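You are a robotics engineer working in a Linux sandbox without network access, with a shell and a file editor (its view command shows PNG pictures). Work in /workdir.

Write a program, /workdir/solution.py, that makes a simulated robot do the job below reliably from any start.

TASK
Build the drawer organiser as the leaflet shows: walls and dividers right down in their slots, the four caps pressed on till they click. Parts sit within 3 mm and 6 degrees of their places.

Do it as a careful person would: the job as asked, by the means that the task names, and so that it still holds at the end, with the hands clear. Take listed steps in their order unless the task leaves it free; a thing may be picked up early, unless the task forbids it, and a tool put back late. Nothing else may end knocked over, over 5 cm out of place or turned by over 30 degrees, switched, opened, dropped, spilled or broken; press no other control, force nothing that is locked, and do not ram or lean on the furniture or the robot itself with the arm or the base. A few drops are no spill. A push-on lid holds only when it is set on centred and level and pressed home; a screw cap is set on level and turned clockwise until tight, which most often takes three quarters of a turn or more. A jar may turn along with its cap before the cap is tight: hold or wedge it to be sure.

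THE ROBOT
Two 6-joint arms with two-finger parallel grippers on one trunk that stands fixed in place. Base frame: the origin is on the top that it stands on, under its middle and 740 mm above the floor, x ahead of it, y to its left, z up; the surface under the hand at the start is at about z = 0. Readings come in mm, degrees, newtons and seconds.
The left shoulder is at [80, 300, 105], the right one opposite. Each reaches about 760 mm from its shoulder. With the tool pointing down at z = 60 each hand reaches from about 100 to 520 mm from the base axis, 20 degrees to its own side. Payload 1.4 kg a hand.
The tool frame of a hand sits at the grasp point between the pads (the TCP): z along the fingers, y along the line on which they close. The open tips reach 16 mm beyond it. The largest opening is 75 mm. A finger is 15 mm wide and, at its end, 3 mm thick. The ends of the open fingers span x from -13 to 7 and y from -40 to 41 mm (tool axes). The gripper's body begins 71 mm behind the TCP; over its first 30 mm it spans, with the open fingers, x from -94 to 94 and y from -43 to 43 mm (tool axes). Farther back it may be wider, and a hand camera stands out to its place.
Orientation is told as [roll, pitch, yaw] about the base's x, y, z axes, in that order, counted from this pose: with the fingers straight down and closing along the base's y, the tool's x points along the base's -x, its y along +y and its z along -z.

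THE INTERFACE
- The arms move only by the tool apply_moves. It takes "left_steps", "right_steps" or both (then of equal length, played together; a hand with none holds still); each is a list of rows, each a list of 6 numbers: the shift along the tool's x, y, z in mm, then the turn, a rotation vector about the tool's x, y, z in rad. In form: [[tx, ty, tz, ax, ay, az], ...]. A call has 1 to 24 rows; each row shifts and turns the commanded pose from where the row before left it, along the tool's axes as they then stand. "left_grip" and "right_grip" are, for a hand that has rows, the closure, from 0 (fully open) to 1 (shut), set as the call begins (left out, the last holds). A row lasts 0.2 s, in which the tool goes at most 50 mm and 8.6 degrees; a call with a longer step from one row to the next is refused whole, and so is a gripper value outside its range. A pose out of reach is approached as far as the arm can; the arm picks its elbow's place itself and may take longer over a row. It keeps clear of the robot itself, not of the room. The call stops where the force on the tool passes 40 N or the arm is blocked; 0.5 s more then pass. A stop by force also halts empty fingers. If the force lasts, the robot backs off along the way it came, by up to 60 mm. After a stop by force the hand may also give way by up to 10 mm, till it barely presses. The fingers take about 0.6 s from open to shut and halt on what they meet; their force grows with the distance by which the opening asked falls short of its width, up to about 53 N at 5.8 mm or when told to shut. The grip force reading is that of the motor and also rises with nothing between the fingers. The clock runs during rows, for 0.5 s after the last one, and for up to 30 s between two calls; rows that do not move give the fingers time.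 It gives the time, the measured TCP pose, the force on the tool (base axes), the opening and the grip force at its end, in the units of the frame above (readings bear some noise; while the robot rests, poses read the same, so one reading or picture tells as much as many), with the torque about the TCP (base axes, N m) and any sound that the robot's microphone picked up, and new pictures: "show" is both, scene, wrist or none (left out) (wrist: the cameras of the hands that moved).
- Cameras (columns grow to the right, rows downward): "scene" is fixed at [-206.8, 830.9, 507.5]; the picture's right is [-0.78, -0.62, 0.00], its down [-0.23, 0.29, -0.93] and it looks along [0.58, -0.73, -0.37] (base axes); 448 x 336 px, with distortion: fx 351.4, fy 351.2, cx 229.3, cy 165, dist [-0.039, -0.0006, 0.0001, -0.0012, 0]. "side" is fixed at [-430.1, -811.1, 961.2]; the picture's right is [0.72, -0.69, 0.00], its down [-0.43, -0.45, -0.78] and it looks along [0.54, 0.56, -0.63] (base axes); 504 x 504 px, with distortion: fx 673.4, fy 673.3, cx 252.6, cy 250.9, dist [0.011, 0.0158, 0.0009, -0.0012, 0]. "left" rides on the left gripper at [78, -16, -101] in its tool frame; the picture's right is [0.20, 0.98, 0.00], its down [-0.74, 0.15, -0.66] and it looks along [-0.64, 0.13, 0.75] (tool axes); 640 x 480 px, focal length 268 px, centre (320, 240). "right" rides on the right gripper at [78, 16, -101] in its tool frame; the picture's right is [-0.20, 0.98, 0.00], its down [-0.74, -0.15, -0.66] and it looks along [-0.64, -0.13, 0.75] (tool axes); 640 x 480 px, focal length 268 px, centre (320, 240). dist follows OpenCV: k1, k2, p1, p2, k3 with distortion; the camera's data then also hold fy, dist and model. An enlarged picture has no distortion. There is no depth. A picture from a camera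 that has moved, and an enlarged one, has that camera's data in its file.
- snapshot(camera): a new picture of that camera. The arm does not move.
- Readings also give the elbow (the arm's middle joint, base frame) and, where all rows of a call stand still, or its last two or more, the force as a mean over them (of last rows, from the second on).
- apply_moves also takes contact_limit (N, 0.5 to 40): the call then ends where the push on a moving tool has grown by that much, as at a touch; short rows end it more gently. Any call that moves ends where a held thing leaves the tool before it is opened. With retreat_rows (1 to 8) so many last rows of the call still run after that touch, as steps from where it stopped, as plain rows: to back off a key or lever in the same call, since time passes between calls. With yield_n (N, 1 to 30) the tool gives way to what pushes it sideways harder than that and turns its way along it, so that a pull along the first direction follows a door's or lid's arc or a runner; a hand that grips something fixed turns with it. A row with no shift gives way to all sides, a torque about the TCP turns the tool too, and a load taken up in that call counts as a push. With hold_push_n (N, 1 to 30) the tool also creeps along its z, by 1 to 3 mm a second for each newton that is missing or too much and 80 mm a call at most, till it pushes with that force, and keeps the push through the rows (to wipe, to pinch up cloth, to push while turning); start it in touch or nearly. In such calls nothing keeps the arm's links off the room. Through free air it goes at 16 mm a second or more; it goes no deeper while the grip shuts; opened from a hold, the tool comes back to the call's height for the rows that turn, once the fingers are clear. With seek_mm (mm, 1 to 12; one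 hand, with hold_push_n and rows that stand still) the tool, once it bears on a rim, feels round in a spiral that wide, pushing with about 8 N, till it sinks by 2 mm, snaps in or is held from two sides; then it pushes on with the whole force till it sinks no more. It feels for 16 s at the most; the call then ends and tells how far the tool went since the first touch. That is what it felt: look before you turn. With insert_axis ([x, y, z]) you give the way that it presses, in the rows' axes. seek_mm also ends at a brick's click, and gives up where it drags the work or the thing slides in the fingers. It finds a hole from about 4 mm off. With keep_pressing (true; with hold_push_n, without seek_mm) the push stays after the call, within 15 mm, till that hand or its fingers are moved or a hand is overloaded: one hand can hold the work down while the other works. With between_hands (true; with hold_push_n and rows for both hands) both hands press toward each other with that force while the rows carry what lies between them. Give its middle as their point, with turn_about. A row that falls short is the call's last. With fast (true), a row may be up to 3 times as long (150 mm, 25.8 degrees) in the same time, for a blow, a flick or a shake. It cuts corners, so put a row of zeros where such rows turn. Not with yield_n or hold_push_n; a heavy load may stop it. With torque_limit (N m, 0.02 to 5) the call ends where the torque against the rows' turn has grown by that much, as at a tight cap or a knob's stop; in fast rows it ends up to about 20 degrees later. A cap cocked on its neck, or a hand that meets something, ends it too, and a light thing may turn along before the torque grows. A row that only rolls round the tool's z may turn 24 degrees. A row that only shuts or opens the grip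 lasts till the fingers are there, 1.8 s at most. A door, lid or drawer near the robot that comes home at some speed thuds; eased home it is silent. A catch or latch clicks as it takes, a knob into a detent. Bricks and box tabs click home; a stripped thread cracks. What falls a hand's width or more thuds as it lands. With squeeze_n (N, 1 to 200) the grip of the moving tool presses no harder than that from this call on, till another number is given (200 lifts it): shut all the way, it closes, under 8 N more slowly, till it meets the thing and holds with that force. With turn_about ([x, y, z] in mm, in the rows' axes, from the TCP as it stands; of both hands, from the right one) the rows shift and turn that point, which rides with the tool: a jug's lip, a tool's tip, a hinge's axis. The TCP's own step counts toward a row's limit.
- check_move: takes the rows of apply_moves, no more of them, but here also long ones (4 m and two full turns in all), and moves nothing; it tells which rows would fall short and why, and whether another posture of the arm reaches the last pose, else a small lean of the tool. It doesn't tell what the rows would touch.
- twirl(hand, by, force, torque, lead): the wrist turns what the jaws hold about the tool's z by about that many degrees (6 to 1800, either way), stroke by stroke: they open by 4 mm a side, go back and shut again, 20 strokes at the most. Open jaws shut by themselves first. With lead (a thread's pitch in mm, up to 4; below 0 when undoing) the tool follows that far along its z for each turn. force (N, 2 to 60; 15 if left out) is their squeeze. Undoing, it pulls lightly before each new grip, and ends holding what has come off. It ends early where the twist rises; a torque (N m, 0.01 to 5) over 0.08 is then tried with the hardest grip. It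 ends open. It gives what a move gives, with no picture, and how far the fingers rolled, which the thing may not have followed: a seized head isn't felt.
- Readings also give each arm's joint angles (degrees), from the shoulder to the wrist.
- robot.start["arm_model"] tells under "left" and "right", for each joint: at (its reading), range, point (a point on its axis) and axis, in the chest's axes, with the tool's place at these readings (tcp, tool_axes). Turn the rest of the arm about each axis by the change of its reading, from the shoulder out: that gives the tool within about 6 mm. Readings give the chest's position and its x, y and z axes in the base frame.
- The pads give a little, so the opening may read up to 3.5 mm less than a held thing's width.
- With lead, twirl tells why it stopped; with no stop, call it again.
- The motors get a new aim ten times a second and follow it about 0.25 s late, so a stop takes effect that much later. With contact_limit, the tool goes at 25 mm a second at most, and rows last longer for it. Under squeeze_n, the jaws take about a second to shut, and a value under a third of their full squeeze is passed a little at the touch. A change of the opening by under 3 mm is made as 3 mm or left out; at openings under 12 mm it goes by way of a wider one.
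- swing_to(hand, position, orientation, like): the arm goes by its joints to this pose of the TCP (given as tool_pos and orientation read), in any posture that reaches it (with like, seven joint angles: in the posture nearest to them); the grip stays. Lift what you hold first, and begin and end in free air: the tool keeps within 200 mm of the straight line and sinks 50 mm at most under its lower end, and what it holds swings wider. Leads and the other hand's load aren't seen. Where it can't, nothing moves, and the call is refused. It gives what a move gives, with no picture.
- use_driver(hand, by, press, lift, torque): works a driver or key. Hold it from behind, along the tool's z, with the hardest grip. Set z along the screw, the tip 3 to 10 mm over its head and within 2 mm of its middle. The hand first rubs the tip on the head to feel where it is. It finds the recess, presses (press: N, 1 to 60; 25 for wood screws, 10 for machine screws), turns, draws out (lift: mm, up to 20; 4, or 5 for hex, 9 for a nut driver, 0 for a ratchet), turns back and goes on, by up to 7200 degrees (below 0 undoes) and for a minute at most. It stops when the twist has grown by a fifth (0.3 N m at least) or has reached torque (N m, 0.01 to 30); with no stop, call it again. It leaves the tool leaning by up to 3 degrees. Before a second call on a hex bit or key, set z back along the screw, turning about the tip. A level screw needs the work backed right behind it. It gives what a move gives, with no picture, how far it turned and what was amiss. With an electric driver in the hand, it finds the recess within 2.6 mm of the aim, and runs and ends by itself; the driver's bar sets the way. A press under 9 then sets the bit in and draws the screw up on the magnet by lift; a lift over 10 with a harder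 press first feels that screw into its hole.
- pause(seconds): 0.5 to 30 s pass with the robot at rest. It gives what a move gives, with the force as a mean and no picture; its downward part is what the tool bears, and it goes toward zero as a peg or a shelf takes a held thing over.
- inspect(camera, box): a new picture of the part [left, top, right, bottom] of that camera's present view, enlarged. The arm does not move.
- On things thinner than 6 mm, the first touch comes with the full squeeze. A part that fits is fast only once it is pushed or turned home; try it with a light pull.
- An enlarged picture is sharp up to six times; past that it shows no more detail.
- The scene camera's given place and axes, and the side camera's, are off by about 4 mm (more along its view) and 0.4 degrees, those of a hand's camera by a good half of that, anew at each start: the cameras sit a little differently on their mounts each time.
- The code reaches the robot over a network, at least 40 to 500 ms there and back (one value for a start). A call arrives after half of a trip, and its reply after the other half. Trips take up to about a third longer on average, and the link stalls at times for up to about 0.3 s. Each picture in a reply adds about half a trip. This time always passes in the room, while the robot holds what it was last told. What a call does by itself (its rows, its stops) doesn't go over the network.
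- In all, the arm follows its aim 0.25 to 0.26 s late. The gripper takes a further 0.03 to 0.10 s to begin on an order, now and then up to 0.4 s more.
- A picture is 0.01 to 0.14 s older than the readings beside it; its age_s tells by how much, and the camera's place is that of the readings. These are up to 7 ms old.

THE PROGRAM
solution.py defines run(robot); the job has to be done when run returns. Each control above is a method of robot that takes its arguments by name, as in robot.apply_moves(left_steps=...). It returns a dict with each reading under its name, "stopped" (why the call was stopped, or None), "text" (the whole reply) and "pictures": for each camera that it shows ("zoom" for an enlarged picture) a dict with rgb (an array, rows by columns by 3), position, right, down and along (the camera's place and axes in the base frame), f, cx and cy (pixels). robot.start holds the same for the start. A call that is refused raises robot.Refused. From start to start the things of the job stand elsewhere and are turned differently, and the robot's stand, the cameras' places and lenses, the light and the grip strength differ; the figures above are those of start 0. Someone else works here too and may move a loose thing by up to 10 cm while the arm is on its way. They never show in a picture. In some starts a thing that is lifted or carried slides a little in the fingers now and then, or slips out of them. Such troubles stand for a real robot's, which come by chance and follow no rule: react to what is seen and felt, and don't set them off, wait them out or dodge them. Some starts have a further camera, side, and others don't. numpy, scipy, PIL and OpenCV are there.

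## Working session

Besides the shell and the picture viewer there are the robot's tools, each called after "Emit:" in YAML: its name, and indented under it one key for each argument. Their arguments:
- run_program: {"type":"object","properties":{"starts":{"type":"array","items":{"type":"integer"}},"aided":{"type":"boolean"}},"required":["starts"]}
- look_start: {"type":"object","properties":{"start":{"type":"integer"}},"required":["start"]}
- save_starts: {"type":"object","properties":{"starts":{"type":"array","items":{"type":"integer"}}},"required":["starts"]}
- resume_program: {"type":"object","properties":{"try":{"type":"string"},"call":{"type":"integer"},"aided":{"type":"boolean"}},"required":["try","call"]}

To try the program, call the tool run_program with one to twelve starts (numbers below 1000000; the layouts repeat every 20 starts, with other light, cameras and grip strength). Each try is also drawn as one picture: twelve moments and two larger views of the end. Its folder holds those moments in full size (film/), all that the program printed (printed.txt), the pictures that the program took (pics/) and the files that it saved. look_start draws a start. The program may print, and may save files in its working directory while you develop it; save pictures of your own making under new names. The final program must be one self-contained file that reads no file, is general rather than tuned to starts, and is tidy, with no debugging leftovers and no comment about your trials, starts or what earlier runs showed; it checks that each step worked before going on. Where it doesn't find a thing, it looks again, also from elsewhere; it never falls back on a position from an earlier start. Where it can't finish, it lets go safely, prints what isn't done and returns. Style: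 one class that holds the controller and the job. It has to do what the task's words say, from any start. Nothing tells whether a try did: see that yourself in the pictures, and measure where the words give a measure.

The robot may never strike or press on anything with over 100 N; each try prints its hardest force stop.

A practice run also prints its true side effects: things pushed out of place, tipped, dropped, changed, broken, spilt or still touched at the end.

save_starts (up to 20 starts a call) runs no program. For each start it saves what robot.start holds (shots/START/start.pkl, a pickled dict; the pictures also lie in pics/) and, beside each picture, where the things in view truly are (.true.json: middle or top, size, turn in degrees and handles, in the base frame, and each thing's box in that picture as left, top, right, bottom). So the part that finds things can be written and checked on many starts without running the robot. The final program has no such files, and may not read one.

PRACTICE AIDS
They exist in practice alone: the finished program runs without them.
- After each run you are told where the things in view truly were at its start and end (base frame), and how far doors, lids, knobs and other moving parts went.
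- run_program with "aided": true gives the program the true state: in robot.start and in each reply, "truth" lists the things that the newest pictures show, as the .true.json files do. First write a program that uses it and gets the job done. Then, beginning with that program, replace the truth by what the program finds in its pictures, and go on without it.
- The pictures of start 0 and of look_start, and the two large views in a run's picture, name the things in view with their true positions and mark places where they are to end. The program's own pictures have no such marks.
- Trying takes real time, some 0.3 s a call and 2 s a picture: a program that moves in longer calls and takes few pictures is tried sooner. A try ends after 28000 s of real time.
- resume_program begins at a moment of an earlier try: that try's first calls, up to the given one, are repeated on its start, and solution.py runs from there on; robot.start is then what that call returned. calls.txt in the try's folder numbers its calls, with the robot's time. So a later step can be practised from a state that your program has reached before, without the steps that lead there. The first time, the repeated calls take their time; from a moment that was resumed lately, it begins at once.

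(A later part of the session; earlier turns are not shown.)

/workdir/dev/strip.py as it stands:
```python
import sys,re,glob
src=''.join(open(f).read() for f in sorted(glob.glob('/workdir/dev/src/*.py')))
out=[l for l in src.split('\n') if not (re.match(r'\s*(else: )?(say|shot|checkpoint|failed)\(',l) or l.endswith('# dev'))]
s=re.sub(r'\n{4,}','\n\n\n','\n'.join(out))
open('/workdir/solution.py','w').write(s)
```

```bash
cd /workdir/dev && ls && cat src/g_look.py
```

```text
base0.py
build.sh
cal1.pkl
cal1.py
cal2.py
cal3.pkl
cal3.py
cal4.py
capf2.pkl
capf2.py
capf3.pkl
capf3.py
capfeat.pkl
capfeat.py
capidx.pkl
caplab.pkl
caplab.py
capone.py
capre.pkl
capre.py
capset.py
capshow.py
capshow2.py
capshow3.py
ck.py
d4.py
d5.py
dbg.py
devkit.py
drops.py
ed.py
end_048.png
endviews.py
endviews2.py
ev.py
ev2.py
ev3.py
ev4.py
ex1.py
ex1run.py
ex2run.py
ex3.py
ex4.py
ex5.py
ex6.py
ex7.py
final_039.py
final_048.py
fl.sh
inject.py
ins.py
kin.py
lagf.py
last.py
lim.py
lint.py
m.png
m2.png
main.py
mkres.sh
mock.py
mockall.sh
mon.sh
mont.png
mont.py
mont_a.png
off.py
pk.py
plot.py
q.py
res.py
rs.sh
src
src_036
src_037
src_038
src_041
src_043
src_046
src_048
src_051
strip.py
summ.py
surv.py
sy.py
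t.py
t2.py
t3.py
top.py
vis.py

    # -----------------------------------------------------------------------------------------
    # Looking

    def camera(self, hand):
        return self.tool(hand) @ self.mount(hand)

    def view(self, hand, points=None):
        """A picture from this hand, enlarged round the points if they fill little of it."""
        camera = self.camera(hand)
        half = 320
        if points is not None:
            pixels, depth = project(Record(pose=camera, focal=268, centre=np.array([320, 240])), points)
            sharpest = max(56, 19000 / depth.min())
            low, high = np.clip([pixels.min(0), pixels.max(0)], 0, [640, 480])
            half = 4 * int(np.ceil(max(sharpest, *((high - low) / [2, 1.5] + 8)) / 4))
        if half < 260:
            size = np.array([half, half * 3 // 4])
            middle = np.clip(np.int32((low + high) / 2), size, [640, 480] - size)
            box = np.r_[middle - size, middle + size].tolist()
            picture = self.robot.inspect(camera=hand, box=box)["pictures"]["zoom"]
        else:
            picture = self.robot.snapshot(camera=hand)["pictures"][hand]
        view = make_view(picture, camera, hand, self.arms[hand].opening, self.arms[hand].tint)
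        arms = np.vstack([self.body(hand)[:14], self.body(OTHER[hand], True)])
        mask_out(view, arms, np.inf if points is None else depth.max() - 14)
        return view

    def outlooks(self, hand, spots, slants, distances):
        """Random joint angles from which the camera looks at the spots, so many degrees from
        straight down; with each, the way to the camera and how many of the spots are hidden."""
        def spin(axis, low, high):
            return turn(axis, self.random.uniform(low, high, 4000))

        target = spots.mean(0)
        cameras = (shift(*target) @ spin("z", -180, 180) @ spin("y", *slants)
                   @ shift(z=self.random.uniform(*distances, 4000)) @ spin("z", -180, 180)
                   @ DOWN @ spin("x", -32, -12) @ spin("y", -25, 25))
        tools = cameras @ inverse(self.mount(hand))
        keep, spheres = (self.leeway(hand, tools) > 8) & (tools[:, 2, 2] < -.35), self.bulk(hand, 0)
        keep &= carry(tools, -TCP[None])[:, 0, 0] > 100
        keep[keep] = clearance(self.room(), tools[keep], spheres) > 22
        keep[keep] = clearance(make_room([]), tools[keep], spheres, enough=200) > CLUTTER + 22
        eyes = cameras[keep, None, :3, 3]
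        unseen = hidden(self.room(*self.near(target, 25)), eyes, spots)
        if self.arms[OTHER[hand]].part:
            other = self.body(OTHER[hand])
            unseen |= behind_spheres(self.body(OTHER[hand], True), eyes, spots)
            swept = np.vstack([other, other - [0, 0, 70, 0]])
            crowded = sphere_gaps(swept[::2], tools[keep], spheres[::2]) < 35
            unseen = unseen + 99 * crowded[:, None]
        return self.joints_for(hand, tools[keep]), eyes[:, 0] - target, unseen.sum(1)

    def go_to_see(self, hand, target, others=(), hurry=1, distance=160):
        """Takes the hand to a clear view of target, from another side than the other views."""
        spots = target + [(0, 0, 14), (9, 9, 0), (9, -9, 0), (-9, 9, 0), (-9, -9, 0)]
        joints, ways, cost = self.outlooks(hand, spots, (10, 55), (distance, distance + 140))
        cost = cost + norm(ways) / 100 + hurry * norm(joints - self.arms[hand].joints) / 120
        for view in others:
            way = view.pose[:3, 3] - target
            cost += 10 * np.maximum(ways @ way / norm(way) / norm(ways) - .6, 0)
        return any(self.travel(hand, joints[index], 0) for index in np.argsort(cost)[:3])

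    def witness(self, hand):
        """Takes the other hand to where it sees the held part across this hand's line of sight."""
        part, tool = self.arms[hand].part, self.tool(hand)
        feet = FEET[part.kind]
        spots = carry(tool @ part.hold, np.vstack([feet, feet + [0, 0, 5], part.shape.middle]))
        joints, ways, cost = self.outlooks(OTHER[hand], spots, (40, 80), (160, 520))
        sight = self.camera(hand)[:3, 3] - spots.mean(0)
        cost = (cost + norm(ways) / 200 + 6 * (ways @ sight / norm(sight) / norm(ways)) ** 2
                - 1.5 * np.abs(ways @ tool[:3, 1]) / norm(ways))
        say("witness", np.sort(cost)[:1], ways[np.argsort(cost)[:1]])
        return any(cost[index] < 50 and self.travel(OTHER[hand], joints[index], 0)
                   for index in np.argsort(cost)[:3])

    def near(self, point, distance):
        return [part for part in self.parts if part.state == "loose"
                and norm(middle_of(part.shape, part.pose) - point) < distance]

    def look_at(self, target, radius, earlier=(), count=3):
        """Close views of a ball round target from several sides."""
        views = []
        for hand in sorted(SIDE, key=lambda hand: -target[1] * SIDE[hand]) * 2:
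            while (len(views) < count and not self.arms[hand].part
                   and self.go_to_see(hand, target, [*earlier, *views], 1, 130 + radius)):
                views.append(self.view(hand, target + radius * COMPASS))
        return views

    def blockers(self, part=None):
        """The (shape, pose) pairs that can hide a part."""
        return [(self.assembly, self.bottom()), *self.racks,
                *((other.shape, other.pose) for other in self.parts
                  if other.state == "loose" and other is not part)]

    def follow_bottom(self, hand, just_seen=False):
        """Calibrates by a new view from this hand, looking wider and wider for a bottom that was
        moved; returns the view, or None."""
        before, view = self.doubt.copy(), self.view(hand)
        for distance, degrees in ((0, 0) if just_seen else (1, .4), (5, 2), (20, 6), (50, 15)):
            self.unsettle(distance, degrees)
            start = self.state[-3:].copy()  # dev
            if self.calibrate([view]):
                say("plate", hand, distance, self.state[-3:] - start)
                shot(self, [view], [(self.assembly, self.bottom())] + self.in_hands(), "plate")
                return view
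            self.doubt = before.copy()
        say("NO PLATE", hand)
        shot(self, [view], [(self.assembly, self.bottom())] + self.in_hands(), "noplate")
        return None

    def over_bottom(self, point):
        return (np.abs(carry(inverse(self.bottom()), point[None])[0, :2]) < [150, 115]).all()

    # -----------------------------------------------------------------------------------------
    # Finding things

    def get_bearings(self):
        """Finds the bottom, and from views of it each arm's errors and each camera's tint."""
        self.fixtures, found = [(UNSEEN, EYE)], False
        for hand, arm in self.arms.items():
            tints, views = [], []
            for index in range(20):
                if len(views) == 11:
                    break
                if found and index >= len(CALIBRATION_POSES):
                    target = self.bottom()[:3, 3] + self.random.uniform(-1, 1, 3) * [60, 60, 0]
                    arrived = self.go_to_see(hand, target, views[-1:], -2 * (index % 2))
                else:
                    joints = CALIBRATION_POSES[index % len(CALIBRATION_POSES)]
                    arrived = self.travel(hand, joints * MIRROR[hand], 0)
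                if not arrived:
                    continue
                view = self.view(hand)
                tints.append(table_colours(view))
                rough = None if found else self.spot_bottom(view)
                if rough is not None:
                    self.place_bottom(hand, rough)
                if (found or rough is not None) and self.calibrate([view]):
                    found = True
                    views.append(view)
            if len(views) < 4:
                raise RuntimeError("the bottom was not found")
            arm.tint = np.median(np.vstack(tints[:len(CALIBRATION_POSES)]), 0)

    def look_round(self, jitter=0):
        return [self.view(hand) for hand, joints in product(SIDE, OVERVIEW_POSES)
                if not self.arms[hand].part
                and self.travel(hand, joints * MIRROR[hand] + self.random.uniform(-1, 1, 6) * jitter, 0)]

    def find_racks(self, views):
        """Finds the racks with their panels, and the leaflet; returns whether the racks are sure."""
        pieces, fits = [(SHAPES["bottom"], self.bottom())], {}
        for index in (1, 0, 1, 0):
            if index not in fits:
                fit = find_rack(views, *RACKS[index], make_room(pieces), self.random)
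                say("rack", float(fit.quality), fit.pose[:3, 3])
                if fit.quality > .45:
                    fits[index] = fit
                    pieces.append((block_shape([(-120, -110, 0), (120, 110, 60)]), fit.pose))
        if len(fits) < 2:
            return False
        for index, (rack, load) in enumerate(RACKS):
            self.racks.append((rack, fits[index].pose))
            self.parts += [make_part(kind, fits[index].pose @ T) for kind, T in load]
        leaflet = find_leaflet(views, self.random)
        self.fixtures = [] if leaflet is None else [(STAND, leaflet)]
        return True

    def in_rack(self, part):
        """Whether the part is a panel that stands between a rack's holders."""
        return part.state == "loose" and any(
            kind == part.kind and (np.abs((inverse(T @ slot) @ part.pose)[:3, 3]) < [40, 8, 5]).all()
            for (_, T), (_, load) in zip(self.racks, RACKS) for kind, slot in load)

    def follow_racks(self, views):
        """Finds a rack anew that has been moved, and with it what lies on it."""
        for index, (rack, T) in enumerate(self.racks):
            low, high = rack.solids[0]
            middle, half = (low + high) / 2, (high - low) / 2
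            riders = [part for part in self.parts if part.state == "loose"
                      and (np.abs(middle_of(part.shape, inverse(T) @ part.pose) - middle) < half)[:2].all()]
            slots = [(SHAPES[kind], slot) for kind, slot in RACKS[index][1]
                     if any(apart(part.shape, part.pose, T @ slot @ ALIKE[kind]).min() < 12
                            for part in riders if part.kind == kind)]
            shape = joined([(rack, EYE), *slots])
            still = locate(views, shape, T, doubts(3, 3, 1.5, .3, .3, 1))
            if still.count > 300 and still.quality < .4:
                fit = locate(views, shape, T, doubts(20, 20, .5, .1, .1, 6))
                say("rack again", float(still.quality), float(fit.quality), fit.count, fit.pose[:3, 3] - T[:3, 3])
                if fit.quality > max(.45, still.quality + .2):
                    self.racks[index] = rack, fit.pose
                    for part in riders:
                        part.pose = fit.pose @ inverse(T) @ part.pose
            else: say("rack still", float(still.quality), still.count)

    def examine(self, part, T, quick=False):
        """The best fit of a part near the pose T, from up to three rounds of views, or None."""
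        kind, shape, earlier, best = part.kind, part.shape, [], None
        for _ in range(3):
            views = self.look_at(middle_of(shape, T), shape.radius + 20, earlier)
            if not views:
                break
            if part.failures:
                self.follow_racks(views)
            others = self.blockers(part)
            fit = (find_small(views, kind, middle_of(shape, T), others, self.random) if kind in SMALL
                   else find_panel(views, kind, [T], others, self.random))
            fit.sure = fit.quality > (.68 if kind in SMALL else .55) and fit.margin > 20
            say("examine", kind, middle_of(shape, fit.pose), "q", float(fit.quality), "mg", float(fit.margin), "col", float(fit.colour), "tilt", float(np.degrees(np.arccos(fit.pose[2, 2]))))
            shot(self, views, [(shape, fit.pose)], "examine", T, others)
            if fit.colour < .5:
                break
            if best is None or (fit.sure, fit.quality) > (best.sure, best.quality):
                best, T = fit, fit.pose
            if fit.sure or quick:
                break
            earlier = views
        return best if best and best.quality > (.3 if kind == "cap" else .45) else None

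    def find_lost(self, kind, views):
        """Finds the lost parts of this kind in views of the whole table."""
        shape, lost, doubtful = SHAPES[kind], self.all_of(kind, "lost"), []

        def claimed(T, gap):
            known = self.all_of(kind, "loose", "placed")
            room = make_room([(shape, self.whereabouts(part)) for part in known])
            return gaps_at(room, middle_of(shape, T[None]))[0] < gap

        def add(fit):
            if lost and not claimed(fit.pose, 2):
                part = lost.pop(0)
                part.state, part.pose, part.sure = "loose", fit.pose, fit.sure

        for part in lost:
            part.sought = True
        if kind in SMALL:
            guesses = [shift(*spot - shape.middle) for spot in find_spots(views, kind, self.room())]
        else:
            seats = [self.bottom() @ place @ shift(z=z)
                     for _, place in self.open_places([kind]) for z in (0, 30)]
            fit = find_panel(views, kind, [lost[0].pose, *seats], self.blockers(), self.random)
            say("panel", kind, middle_of(shape, fit.pose), float(fit.quality), float(fit.colour))
            shot(self, views, [(shape, fit.pose)], "panel", lost[0].pose, self.blockers())
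            guesses = [fit.pose]
        for T in guesses:
            if lost and not claimed(T, 9 if kind in SMALL else 0):
                fit = self.examine(lost[0], T, kind == "cap")
                if fit and (fit.sure or kind == "cap" and fit.colour > .7):
                    add(fit)
                elif fit:
                    doubtful.append(fit)
        for fit in sorted(doubtful, key=lambda fit: -fit.quality):
            add(fit)

    def all_of(self, kind, *states):
        return [part for part in self.parts if part.kind == kind and part.state in states]

    def whereabouts(self, part):
        for hand, arm in self.arms.items():
            if arm.part is part:
                return self.tool(hand) @ part.hold
        return self.bottom() @ part.place if part.state == "placed" else part.pose

    def survey(self):
        """Finds the racks, the leaflet, the posts and the caps."""
        for jitter in (0, 6, 10):
            views = self.look_round(jitter)
            if self.find_racks(views):
                break
        else:
            raise RuntimeError("the racks were not found")
        for kind in SMALL:
            self.parts += [make_part(kind, self.bottom(), "lost") for _ in PLACES[kind]]
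            self.find_lost(kind, views)

    def sight(self, hand, part):
        """Corrects a part's pose from the hand that is about to grip it; returns whether it shows."""
        shape, T = part.shape, self.whereabouts(part)
        views, others = [self.view(hand, carry(T, shape.points))], self.blockers(part)
        if part.state == "held":
            views.append(of_held(self.view(OTHER[hand], carry(T, shape.points))))
            spread = doubts(1.5, 1.5, 1.5, 1, 1, 1)
        elif part.kind in SMALL:
            spread = doubts(1.5, 1.5, .7, 1.5, 1.5, 2)
        else:
            spread = doubts(2, 2, .4, .7, .2, .5, T)
        fit = locate(views, shape, T, spread, others)
        say("sight", part.kind, hand, "q", float(fit.quality), fit.count, deg(untwist(fit.pose @ inverse(T), carry(T, shape.middle[None])[0])))
        shot(self, views, [(shape, fit.pose)], "sight", T, others)
        seen = fit.quality > .5 and fit.count > 15
        part.pose = fit.pose if seen else T
        return seen

    def check_hold(self, hand, witnessed):
        """Corrects the held part's pose in the hand, allowing for it having slid between the pads
        and for a cap being the other way up; returns whether that pose is sure."""
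        part, hands = self.arms[hand].part, [hand, OTHER[hand]][:1 + witnessed]
        views = [self.view(each, carry(self.whereabouts(part), part.shape.points)) for each in hands]
        if witnessed and self.over_bottom(self.whereabouts(part)[:3, 3]):
            self.calibrate(views[1:])
        views[0] = of_held(views[0])
        views[0].pose, tool, others = self.camera(hand), self.tool(hand), self.blockers()
        T, small = tool @ part.hold, part.kind in SMALL
        if witnessed:
            spread = doubts(1, .7, 1, .6, 2 if small else .5, .6, tool)
        else:
            spread = doubts(.6, .6, .5, .6, 2 if small else .4, .6, tool) / (1 + 2 * part.checked)
        fit = firm = refine(views, part.shape, T, spread, others, (10, 8, 6, 4, 3, 2, 2))
        for scale in (1, 3.5):
            spread = doubts(4 * scale, .4, 4 * scale, .3, 6 * scale, .3, tool)
            slid = locate(views, part.shape, fit.pose, spread, others)
            if (slid.quality > fit.quality + (.03 if witnessed else .08)
                    and apart(part.shape, slid.pose, fit.pose) > 1
                    and gaps_at(make_room([(part.shape, slid.pose)]), carry(tool, PAD)).min() < 2):
                fit = slid
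            if fit.quality > .6:
                break
        say("hold", len(views), float(firm.quality), float(slid.quality), fit.count, "mv", float(apart(part.shape, slid.pose, firm.pose)), "SLID" * int(fit is not firm), deg(untwist(inverse(tool) @ fit.pose @ inverse(part.hold), part.hold[:3, 3])))
        shot(self, views, [(part.shape, fit.pose)], "hold", T, others)
        if fit.quality > .45:
            part.hold, part.checked = inverse(tool) @ fit.pose, True
        if part.kind == "cap":
            holds = part.hold @ ways_round(part.shape, (0,))
            as_thought, over = (judge(views, "cap", tool @ hold, others).evidence for hold in holds)
            say("way up", float(as_thought - over))
            if over > as_thought + 10:
                say("FLIPPED")
                part.hold = holds[1]
                return False
        return fit.quality > .45 and (witnessed or fit is firm)

    def check_seat(self, part, views):
        """The fit of a placed part, which may stand too high in its slot."""
        seat = self.bottom() @ part.place
        others = [(SHAPES["bottom"], self.bottom())] + [
            (other.shape, self.whereabouts(other)) for other in self.parts
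            if other is not part and other.state != "lost"]
        pitch = 3 if part.kind in SMALL else .4
        firm = refine(views, part.shape, seat, doubts(.7, .7, 1, 1, pitch, .4, seat), others, (4, 3, 2, 2))
        high = locate(views, part.shape, shift(z=4) @ seat, doubts(1, 1, 6, 1, pitch + 2, .5, seat), others)
        fit = high if high.quality > firm.quality + .12 else firm
        fit.heights = (carry(inverse(seat) @ fit.pose, FEET[part.kind]) - FEET[part.kind])[:, 2]
        say("seat", part.kind, float(firm.quality), float(high.quality), fit.count, fit.heights)
        return fit
```

```bash
cd /workdir; cat dev/build.sh; cat dev/ed.py; wc -l dev/src/*
```

```text
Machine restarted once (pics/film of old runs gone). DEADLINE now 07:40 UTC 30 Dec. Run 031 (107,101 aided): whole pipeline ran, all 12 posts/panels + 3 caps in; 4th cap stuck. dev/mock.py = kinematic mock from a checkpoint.
Run 032: 'blocked' stop at ~12deg joint lag (=30-33 N at far reach); hold_push gives 12 N sideways (avoid). Fast ramp overshoots the block. Cap in-hand fit on goldness alone gives false 15deg slides (pale top face) -> add creases + real image; use OTHER hand as witness camera. Real time ~1.6 s/call.
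Run 034 (resume 031_start101@458): witness + creased cap model -> 4 caps first try. Resume replay is SLOW (20 min for 458 calls) - prefer fresh runs. dev/sy.py RUN [from to] [-v] = condensed say.txt; mkres.sh RUN CK builds a resume.
Replaced drag by nudge (side push with shut tips); dev/top.py CK = top view of a checkpoint's world.
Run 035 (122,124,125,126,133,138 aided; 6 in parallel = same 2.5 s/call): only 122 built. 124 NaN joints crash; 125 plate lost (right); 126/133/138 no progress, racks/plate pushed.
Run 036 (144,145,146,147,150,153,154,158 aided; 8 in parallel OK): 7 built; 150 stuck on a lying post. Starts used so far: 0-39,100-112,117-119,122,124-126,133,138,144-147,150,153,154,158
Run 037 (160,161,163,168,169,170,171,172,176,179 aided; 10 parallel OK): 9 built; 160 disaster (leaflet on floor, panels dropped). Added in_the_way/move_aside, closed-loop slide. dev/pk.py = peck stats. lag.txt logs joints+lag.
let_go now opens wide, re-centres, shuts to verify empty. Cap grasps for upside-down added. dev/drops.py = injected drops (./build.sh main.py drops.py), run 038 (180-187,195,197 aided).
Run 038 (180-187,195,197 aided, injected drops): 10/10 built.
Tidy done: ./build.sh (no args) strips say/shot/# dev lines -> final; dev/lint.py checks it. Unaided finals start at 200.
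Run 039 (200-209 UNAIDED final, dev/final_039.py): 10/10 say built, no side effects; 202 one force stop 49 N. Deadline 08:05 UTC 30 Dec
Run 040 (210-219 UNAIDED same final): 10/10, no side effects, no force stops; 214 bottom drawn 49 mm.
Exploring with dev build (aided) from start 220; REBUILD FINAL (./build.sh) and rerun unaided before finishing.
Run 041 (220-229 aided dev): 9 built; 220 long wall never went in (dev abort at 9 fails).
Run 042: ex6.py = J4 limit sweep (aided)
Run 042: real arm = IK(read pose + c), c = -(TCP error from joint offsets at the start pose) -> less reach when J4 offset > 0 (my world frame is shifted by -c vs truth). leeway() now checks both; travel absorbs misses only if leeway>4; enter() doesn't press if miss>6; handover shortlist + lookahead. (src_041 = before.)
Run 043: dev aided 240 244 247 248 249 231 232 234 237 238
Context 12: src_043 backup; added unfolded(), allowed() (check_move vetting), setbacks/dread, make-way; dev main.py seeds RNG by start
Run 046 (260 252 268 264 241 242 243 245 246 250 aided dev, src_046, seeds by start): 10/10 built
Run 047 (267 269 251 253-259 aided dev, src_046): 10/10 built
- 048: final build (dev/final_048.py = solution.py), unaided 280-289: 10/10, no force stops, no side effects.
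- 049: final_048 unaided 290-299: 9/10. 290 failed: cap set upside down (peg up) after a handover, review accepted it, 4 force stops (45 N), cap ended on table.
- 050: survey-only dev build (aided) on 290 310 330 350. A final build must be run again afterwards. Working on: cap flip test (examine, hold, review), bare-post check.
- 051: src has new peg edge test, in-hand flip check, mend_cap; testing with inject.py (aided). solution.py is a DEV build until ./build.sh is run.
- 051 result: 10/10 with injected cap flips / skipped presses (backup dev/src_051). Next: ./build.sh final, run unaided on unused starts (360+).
#!/bin/bash
# build.sh [extra files appended after devkit]; without arguments: the final program
cd /workdir/dev
if [ $# = 0 ]; then python3 strip.py; else cat src/*.py devkit.py "$@" > ../solution.py; fi
python3 -m py_compile ../solution.py && wc -l ../solution.py
# tiny patch helper: rep(file, old, new)
def rep(f,old,new,n=1):
    p='/workdir/dev/src/'+f+'.py' if '.' not in f else '/workdir/dev/'+f
    s=open(p).read(); assert s.count(old)>=1,(f,old[:70]); assert n==0 or s.count(old)==n,(f,s.count(old),old[:70]); open(p,'w').write(s.replace(old,new))
def cut(f,a,b,new):
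    p='/workdir/dev/src/'+f+'.py'; s=open(p).read(); assert s.count(a)==1,(f,a); i=s.index(a); j=s.index(b,i+1) if b else len(s); open(p,'w').write(s[:i]+new+s[j:])
   159 dev/src/a_geometry.py
   199 dev/src/b_shapes.py
   243 dev/src/c_vision.py
   225 dev/src/c_z_find.py
   193 dev/src/d_grasps.py
   163 dev/src/e_state.py
   199 dev/src/f_motion.py
   345 dev/src/g_look.py
   143 dev/src/h_plan.py
    69 dev/src/i_insert.py
   565 dev/src/j_job.py
  2503 total
```

```bash
cd /workdir/runs && for d in 051_start*; do echo == $d; grep -B2 FLIPPED $d/say.txt | cut -c1-170; done; sed -n 1,330p ../dev/src/j_job.py
```

```text
== 051_start290
== 051_start300
hold 2 0.18 0.66 76 mv 10.16  [-0.5 -0.5 -0.1 -0.1  2.6  0. ]
way up -18.26
FLIPPED
--
hold 2 0.24 0.62 93 mv 6.52 SLID [ 2.9 -0.3 -6.1 -0.2 -1.5 -0. ]
way up -67.08
FLIPPED
== 051_start301
== 051_start302
hold 1 0.79 0.88 30 mv 8.48 SLID [ -1.6  -0.2   3.9   0.3 -18.7   0.1]
way up -21.55
FLIPPED
== 051_start303
== 051_start306
== 051_start308
== 051_start310
== 051_start316
== 051_start330
hold 1 0.78 0.91 26 mv 6.12 SLID [ -2.7   0.6   2.6  -0.2 -10.1  -0.2]
way up -24.74
FLIPPED

    # -----------------------------------------------------------------------------------------
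    # Gripping and letting go

    def holding(self, hand):
        """Whether the hand still has its part; one that it has lost is marked so."""
        arm, part = self.arms[hand], self.arms[hand].part
        if part and abs(arm.opening + .9 - widths(part.kind, inverse(part.hold))) > 2.5:
            say("LOST", part.kind, float(arm.opening), middle_of(part.shape, self.whereabouts(part)))
            part.pose, part.state, part.sought = self.whereabouts(part), "lost", False
            arm.part, self.shaken = None, True
            self.line(hand, shift(z=STAND_OFF) @ self.tool(hand), pace=7)
        return arm.part is not None

    def free_opening(self, hand, tools, width, most, room):
        """The opening, up to most over this width, that leaves the fingers space on both sides."""
        return width + max(range(11, most + 1, 3), key=lambda spare: spare / 100 + min(
            spare / 2, clearance(room, tools, hand_spheres(hand, width + spare), False).min()))

    def grip(self, hand, part, grasp):
        """Closes the hand on a loose part, or on one in the other hand; returns whether it has it."""
        arm, width, loose = self.arms[hand], widths(part.kind, grasp), part.state == "loose"
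        expected = self.whereabouts(part)
        goal = expected @ grasp
        way = way_out(goal) if loose else -goal[:3, 2]
        back = pose(position=np.outer((0, 10, 22, STAND_OFF), way)) @ goal
        opening = self.free_opening(hand, back, width, 20 if loose else 11, self.room(part))
        if not self.travel(hand, self.joints_for(hand, back[-1]), opening):
            return False
        if not loose and not self.holding(OTHER[hand]):
            return False
        if not self.sight(hand, part) and not part.failures:
            part.sure = False
            return False
        if apart(part.shape, part.pose, expected) > 7:
            return False
        goal, tip = part.pose @ grasp, np.array([[0, 0, 12]])
        if self.line(hand, shift(*way * 16) @ goal, pace=10):
            self.settle(hand, shift(*way * 16) @ goal, tip, 2, 3)
            if self.line(hand, goal, pace=6):
                self.settle(hand, goal, tip, 1, .8)
                say("grip miss", self.miss(hand, goal, tip))
                self.send(hand, still=6, opening=0)
        say("width", float(arm.opening))
        hold = inverse(self.tool(hand)) @ part.pose
        if abs(arm.opening + .9 - width) > 1:
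            self.let_go(hand, part, hold)
            part.sure = False
            return False
        arm.part, part.state, part.hold, part.checked = part, "held", squared(hold, part.shape), False
        return True

    def retreat(self, hand, part, hold, ways):
        """Tool poses along the first of these ways that the arm can follow freely, up to where
        the fingers can shut clear of the part."""
        tool, room, options = self.tool(hand), self.room(part), []
        own = make_room([(part.shape, tool @ hold)])
        ajar = hand_spheres(hand, widths(part.kind, inverse(hold)) + 11)
        for way in ways:
            steps = pose(position=np.outer(np.arange(0, 100, 6), way)) @ tool
            steps = steps[:7 + clearance(own, steps[6:], hand_spheres(hand, 0), False, 10).argmax()]
            ease = min(3, self.leeway(hand, steps).min() - 2, clearance(room, steps[2:], ajar).min(),
                       clearance(own, steps[2:], ajar).min())
            options.append((ease - len(options) / 10, steps))
        ranked = [steps for _, steps in sorted(options, key=lambda option: -option[0])]
        return next((steps for steps in ranked[:3] if self.allowed(hand, self.joints_for(hand, steps))),
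                    ranked[0])

    def let_go(self, hand, part, hold):
        """Takes the strain off the joints, opens and draws back until the part is left behind.
        Unless the other hand has it, the fingers then shut to feel that it hasn't come along."""
        arm, passed = self.arms[hand], self.arms[OTHER[hand]].part is part
        self.send_joints(hand, [arm.joints])
        arm.part, tool = None, self.tool(hand)
        fan = tool @ turn("y", (0, 25, -25, 50, -50, 70, -70)) @ inverse(tool)
        steps = self.retreat(hand, part, hold, [-tool[:3, 2]] if passed else fan[:, :3, :3] @ way_out(tool))
        opening = self.free_opening(hand, steps, widths(part.kind, inverse(hold)),
                                    11 if passed else 32, self.room(part))
        self.send(hand, still=3, opening=opening)
        for further in (0, 2, 4):
            self.line(hand, shift(*further * (steps[1] - steps[0])[:3, 3]) @ steps[-1], pace=7, still=1)
            if passed or self.send(hand, still=4, opening=0) and arm.opening < 3:
                return
            say("CAME ALONG", float(arm.opening))
            self.shaken = True
            self.send(hand, still=4, opening=opening)

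    def pick_up(self, hand, part, grasp):
        if not self.grip(hand, part, grasp):
            return False
        points, rise = carry(part.pose, part.shape.points), STAND_OFF
        if self.over_bottom(points.mean(0)) and part.kind != "post":
            rise = max(rise, CLUTTER - points[:, 2].min())
        self.line(hand, shift(z=rise) @ self.tool(hand), pace=7, still=1)
        return True

    def bring(self, hand, T, spare=0):
        """Carries the held part to this pose, or up to spare higher; returns whether it got there."""
        goal = T @ inverse(self.arms[hand].part.hold)
        goal = shift(z=spare * (self.leeway(hand, shift(z=spare) @ goal) > 3)) @ goal
        arrived = self.travel(hand, self.joints_for(hand, goal))
        return self.holding(hand) and arrived

    def set_down(self, hand, T):
        """Stands the held part free, to be gripped anew."""
        part = self.arms[hand].part
        if not (self.bring(hand, shift(z=20) @ T, 10) and self.check_hold(hand, self.witness(hand))):
            return False
        goal, feet = T @ inverse(part.hold), carry(part.hold, FEET[part.kind])
        if clearance(self.room(), goal[None], hand_spheres(hand, 36))[0] < 0:
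            return False
        if not self.line(hand, shift(z=4) @ goal, pace=6):
            return False
        self.settle(hand, shift(z=3) @ goal, np.vstack([feet, feet + 60 * part.hold[:3, 2]]), 1.5, 1.5)
        self.press(hand, [(shift(z=-3) @ goal, 0, 5)], feet.mean(0))
        if not self.holding(hand):
            return False
        part.pose = shift(*self.miss(hand, goal, feet).mean(0) * [1, 1, 0]) @ T
        part.state, part.sure = "loose", True
        self.let_go(hand, part, part.hold)
        return True

    def lay_down(self, hand):
        """Lays the held part on a free spot of the table, however it then comes to rest."""
        part, draw, spheres = self.arms[hand].part, self.random.uniform, self.bulk(hand, 50)
        tools = (shift(draw(200, 500, 6000), draw(-400, 400, 6000)) @ turn("z", draw(-180, 180, 6000))
                 @ turn("y", draw(-60, 40, 6000)) @ turn("x", draw(-60, 60, 6000)) @ DOWN)
        tools = shift(z=1 - clearance(make_room([]), tools, spheres, enough=200)) @ tools
        tools = tools[np.minimum(self.leeway(hand, tools), self.leeway(hand, shift(z=40) @ tools)) > 6]
        cost = (middle_of(part.shape, tools @ part.hold)[:, 2]
                - clearance(self.room(built=True), tools, spheres, False, 60))
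        for goal in tools[np.argsort(cost)[:8]]:
            if self.holding(hand) and self.travel(hand, self.joints_for(hand, shift(z=40) @ goal)):
                self.line(hand, goal, pace=6)
                break
        if self.holding(hand):
            part.pose, part.state, part.sure, part.failures = self.whereabouts(part), "loose", False, 1
            self.let_go(hand, part, part.hold)

    def hand_over(self, giver, T, grasp):
        part, taker = self.arms[giver].part, OTHER[giver]
        before = part.hold
        if not self.bring(giver, T):
            return False
        if not self.check_hold(giver, False):
            self.check_hold(giver, self.witness(giver))
        if not self.holding(giver) or apart(part.shape, part.hold, before) > 3:
            return False
        if not self.grip(taker, part, grasp):
            return False
        self.let_go(giver, part, before)
        self.rest(giver)
        return True

    def take_aim(self, hand, careful):
        """Sees where the bottom and the held part are; returns whether both are sure."""
        if not careful and self.follow_bottom(hand) and self.check_hold(hand, False):
            return True
        witnessed = self.witness(hand)
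        seen = witnessed and self.follow_bottom(OTHER[hand])
        seen = self.follow_bottom(hand, seen) or seen
        return bool(seen) and self.holding(hand) and self.check_hold(hand, witnessed)

    def put(self, hand, place):
        """Puts the held part into its place and lets go; returns whether it went in."""
        part, snaps = self.arms[hand].part, self.snaps
        above = place @ shift(z=MOUTHS[part.kind][0] + 12)
        for attempt in range(3):
            expected = self.bottom() @ above @ inverse(part.hold)
            if not self.bring(hand, self.bottom() @ above, 4 if part.kind in SMALL else 12):
                return False
            if not self.take_aim(hand, attempt or part.failures or part.kind in SMALL):
                return False
            if apart(part.shape, self.bottom() @ above, expected @ part.hold) > 10:
                return False
            if self.insert(hand, place, attempt + 3 * part.failures) and self.holding(hand):
                self.let_go(hand, part, part.hold)
                self.note_placed(part, place)
                part.clicked = self.snaps > snaps
                return True
            self.shaken = True
            if not self.holding(hand):
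                return False
            rise = above[2, 3] - place[2, 3] - self.feet(hand, place)[:, 2].min()
            self.send_joints(hand, [self.arms[hand].joints])
            self.line(hand, shift(z=rise) @ self.tool(hand), pace=4)
            if not self.holding(hand):
                return False
        return False

    def note_placed(self, part, place):
        """Adds a part to the assembly or, with no place, takes it out."""
        part.state, part.place = "loose" if place is None else "placed", place
        self.assembly = joined([(SHAPES["bottom"], EYE)] + [(other.shape, other.place) for other in self.parts
                                                            if other.state == "placed"])
        self.unsettle(.5, .2)

    # -----------------------------------------------------------------------------------------
    # Working with shut fingertips

    def hover_over(self, top, way=np.zeros(3), room=None):
        """Takes a hand's shut fingertips over the point top, so that they can come down there and go
        on by way through the room. Returns the hand, its pose at top and the lowest point, or None."""
        draw = self.random.uniform
        turns = (turn("z", draw(-180, 180, 4000)) @ turn("y", draw(-60, 35, 4000))
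                 @ turn("x", draw(-30, 30, 4000)) @ DOWN)
        tips = np.array([(x, y, 16) for x in (-6, 4.5) for y in (-2.5, 2.5)])
        shares = np.exp(-carry(turns, tips - tips.mean(0))[..., 2] / .6)
        shares /= shares.sum(1, keepdims=True)
        points = shares @ tips
        vague = (shares * norm(tips - points[:, None])).sum(1)
        tools, choices = shift(*top) @ turns @ pose(position=-points), []
        for hand in SIDE:
            keep = np.all([self.leeway(hand, shift(*step) @ tools) > 6
                           for step in (way, way * 0, (0, 0, 18))], 0)
            for share in np.linspace(0, 1, 1 + int(norm(way) / 10)):
                onward = shift(*share * way + [0, 0, 5]) @ tools[keep]
                keep[keep] = clearance(room if share else self.room(), onward, hand_spheres(hand, 0)) > 2
            for index in np.flatnonzero(keep)[:250]:
                levers = jacobian(self.frames(hand, self.joints_for(hand, tools[index])), top)[2] / RAD / 1000
                give = 30 * np.abs(levers / STIFFNESS)
                choices.append((give.max() + .3 * norm(give) + .5 * vague[index], hand, index))
        for _, hand, index in sorted(choices)[:3]:
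            if self.travel(hand, self.joints_for(hand, shift(z=16) @ tools[index]), 0):
                say("tip", hand, float(_), float(vague[index]))
                return hand, tools[index], points[index]
        return None

    def push_home(self, part, spot, forces):
        """Presses on a spot of a placed part, harder and harder until it clicks."""
        before, snaps = self.bottom(), self.snaps
        part.pushes += 1
        reach = self.hover_over(carry(before @ part.place, spot[None])[0])
        if reach is None:
            return
        hand, goal, point = reach
        self.follow_bottom(hand)
        goal = self.bottom() @ inverse(before) @ goal
        if self.line(hand, shift(z=4) @ goal, pace=5):
            self.settle(hand, shift(z=4) @ goal, point[None], 1, 2)
            self.press(hand, [(goal, 3, 3)], point)
            for force in forces:
                if self.snaps > snaps or not self.press(hand, [(goal, force, 4 if force < 30 else 1)], point):
                    break
                say("push", hand, force, self.miss(hand, goal, point[None]), np.array(self.reply[hand + "_force"]))
            self.press(hand, [(goal, 0, 4)], point)
        self.line(hand, shift(z=25) @ goal, pace=6)
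        part.clicked |= self.snaps > snaps

    def press_cap(self, cap):
        self.push_home(cap, np.r_[2 * DITHER[cap.pushes], 10], (18, 27, 36, 44))

    def free_ways(self, shape, T, room, longest):
        """Random ways along which a thing can slide without meeting anything."""
        draw, spheres = self.random.uniform, dots(shape)
        ways = (turn("z", draw(0, 360, 900)) @ shift(15 * (longest / 15) ** draw(0, 1, 900)))[:, :3, 3]
        least = min(clearance(room, shift(z=3) @ T[None], spheres, False)[0] - 1, 2)
        for share in np.linspace(1, 0, int(longest / 12), endpoint=False):
            poses = pose(position=share * ways + [0, 0, 3]) @ T
            ways = ways[clearance(room, poses, spheres, False, 3) > least]
        return ways[:70]

    def slide(self, shape, T, way, room):
        """Pushes a thing along from behind; returns the way that it seems to have gone, or None if
        no hand could get at it."""
        middle, ahead = middle_of(shape, T), way / norm(way)
        middle[2] = min(middle[2], carry(T, shape.points)[:, 2].min() + 8)
        behind = middle - np.outer(np.arange(220), ahead)
        gaps = gaps_at(make_room([(shape, T)]), behind)
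        touch, start = (behind[np.flatnonzero(gaps < gap).max(initial=0)] for gap in (3, 13))
        reach = self.hover_over(start - [0, 0, 3], touch - start + way, room)
        if reach is None:
            return None
        hand, goal, point = reach[0], shift(z=3) @ reach[1], reach[2][None]
        length, asked, gone = norm(touch - start + way), 0, 0
        if self.line(hand, goal, pace=5):
            self.settle(hand, goal, point, 2, 1)
            # The harder the thing resists, the farther the fingers trail their command.
            while gone < length - 3 and asked - gone < 14 + shape.radius / 7:
                asked += min(18, length - gone)
                if not self.line(hand, shift(*asked * ahead) @ goal, pace=4):
                    break
                gone = self.miss(hand, goal, point)[0] @ ahead
        say("NUDGE", shape.radius, way, float(length), float(asked), float(gone))
        self.line(hand, shift(*-6 * ahead + [0, 0, STAND_OFF]) @ self.tool(hand), pace=6)
        return ahead * max(norm(way) - length + gone, 0)

    def grip_costs(self, part, poses, room):
        """What each grasp costs each hand with the part in each of these poses."""
        grasps = GRASPS[part.kind]
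        return grasps.cost + np.array([self.effort(hand, part.kind, poses, grasps.poses, room, STAND_OFF)
                                       for hand in SIDE])

    def nudge(self, part):
        """Pushes a part that no hand can use as it lies towards a spot where one can grip it."""
        room = self.room(part)
        ways = self.free_ways(part.shape, part.pose, room, 280)
        poses = pose(position=ways) @ part.pose
        cost = self.grip_costs(part, poses, self.room(part, built=True)).min((0, 2), initial=25)
        for way in ways[np.argsort(cost + norm(ways) / 40 + norm(poses[:, :3, 3] - [330, 0, 0]) / 25)[:25]]:
            gone = self.slide(part.shape, part.pose, way * min(1, 90 / norm(way)), room)
            if gone is not None:
                part.pose = shift(*gone) @ part.pose
                return

    def draw_bottom(self):
        """Slides the bottom nearer if a wall's place is at the end of the arms' reach."""
        def worst(way):
            (kind, place), moved = far[0], inverse(self.bottom()) @ shift(*way) @ self.bottom()
            return min(self.hardship(kind, moved @ place, False), 12)

        far = sorted(self.open_places(STEPS[1]), key=lambda item: -(self.bottom() @ item[1])[0, 3])[:1]
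        now = worst(np.zeros(3)) if far else 0
        if now < 3:
            return
        carried = [part for part in self.parts if part.state == "loose"
                   and self.over_bottom(middle_of(part.shape, part.pose))]
        room = self.room(*carried, bottom=False)
        ways = self.free_ways(self.assembly, self.bottom(), room, 46)
        cost = np.array([worst(way) + way[0] / 200 + norm(way) / 80 for way in ways])
        for index in np.argsort(cost)[:8]:
            gone = self.slide(self.assembly, self.bottom(), ways[index], room) if cost[index] < now else None
            if gone is not None:
                self.state[-3:-1] += gone[:2]
                self.unsettle(8, 4)
                for part in carried:
                    part.pose, part.sure = shift(*gone) @ part.pose, False
                self.view_assembly()
                return
```

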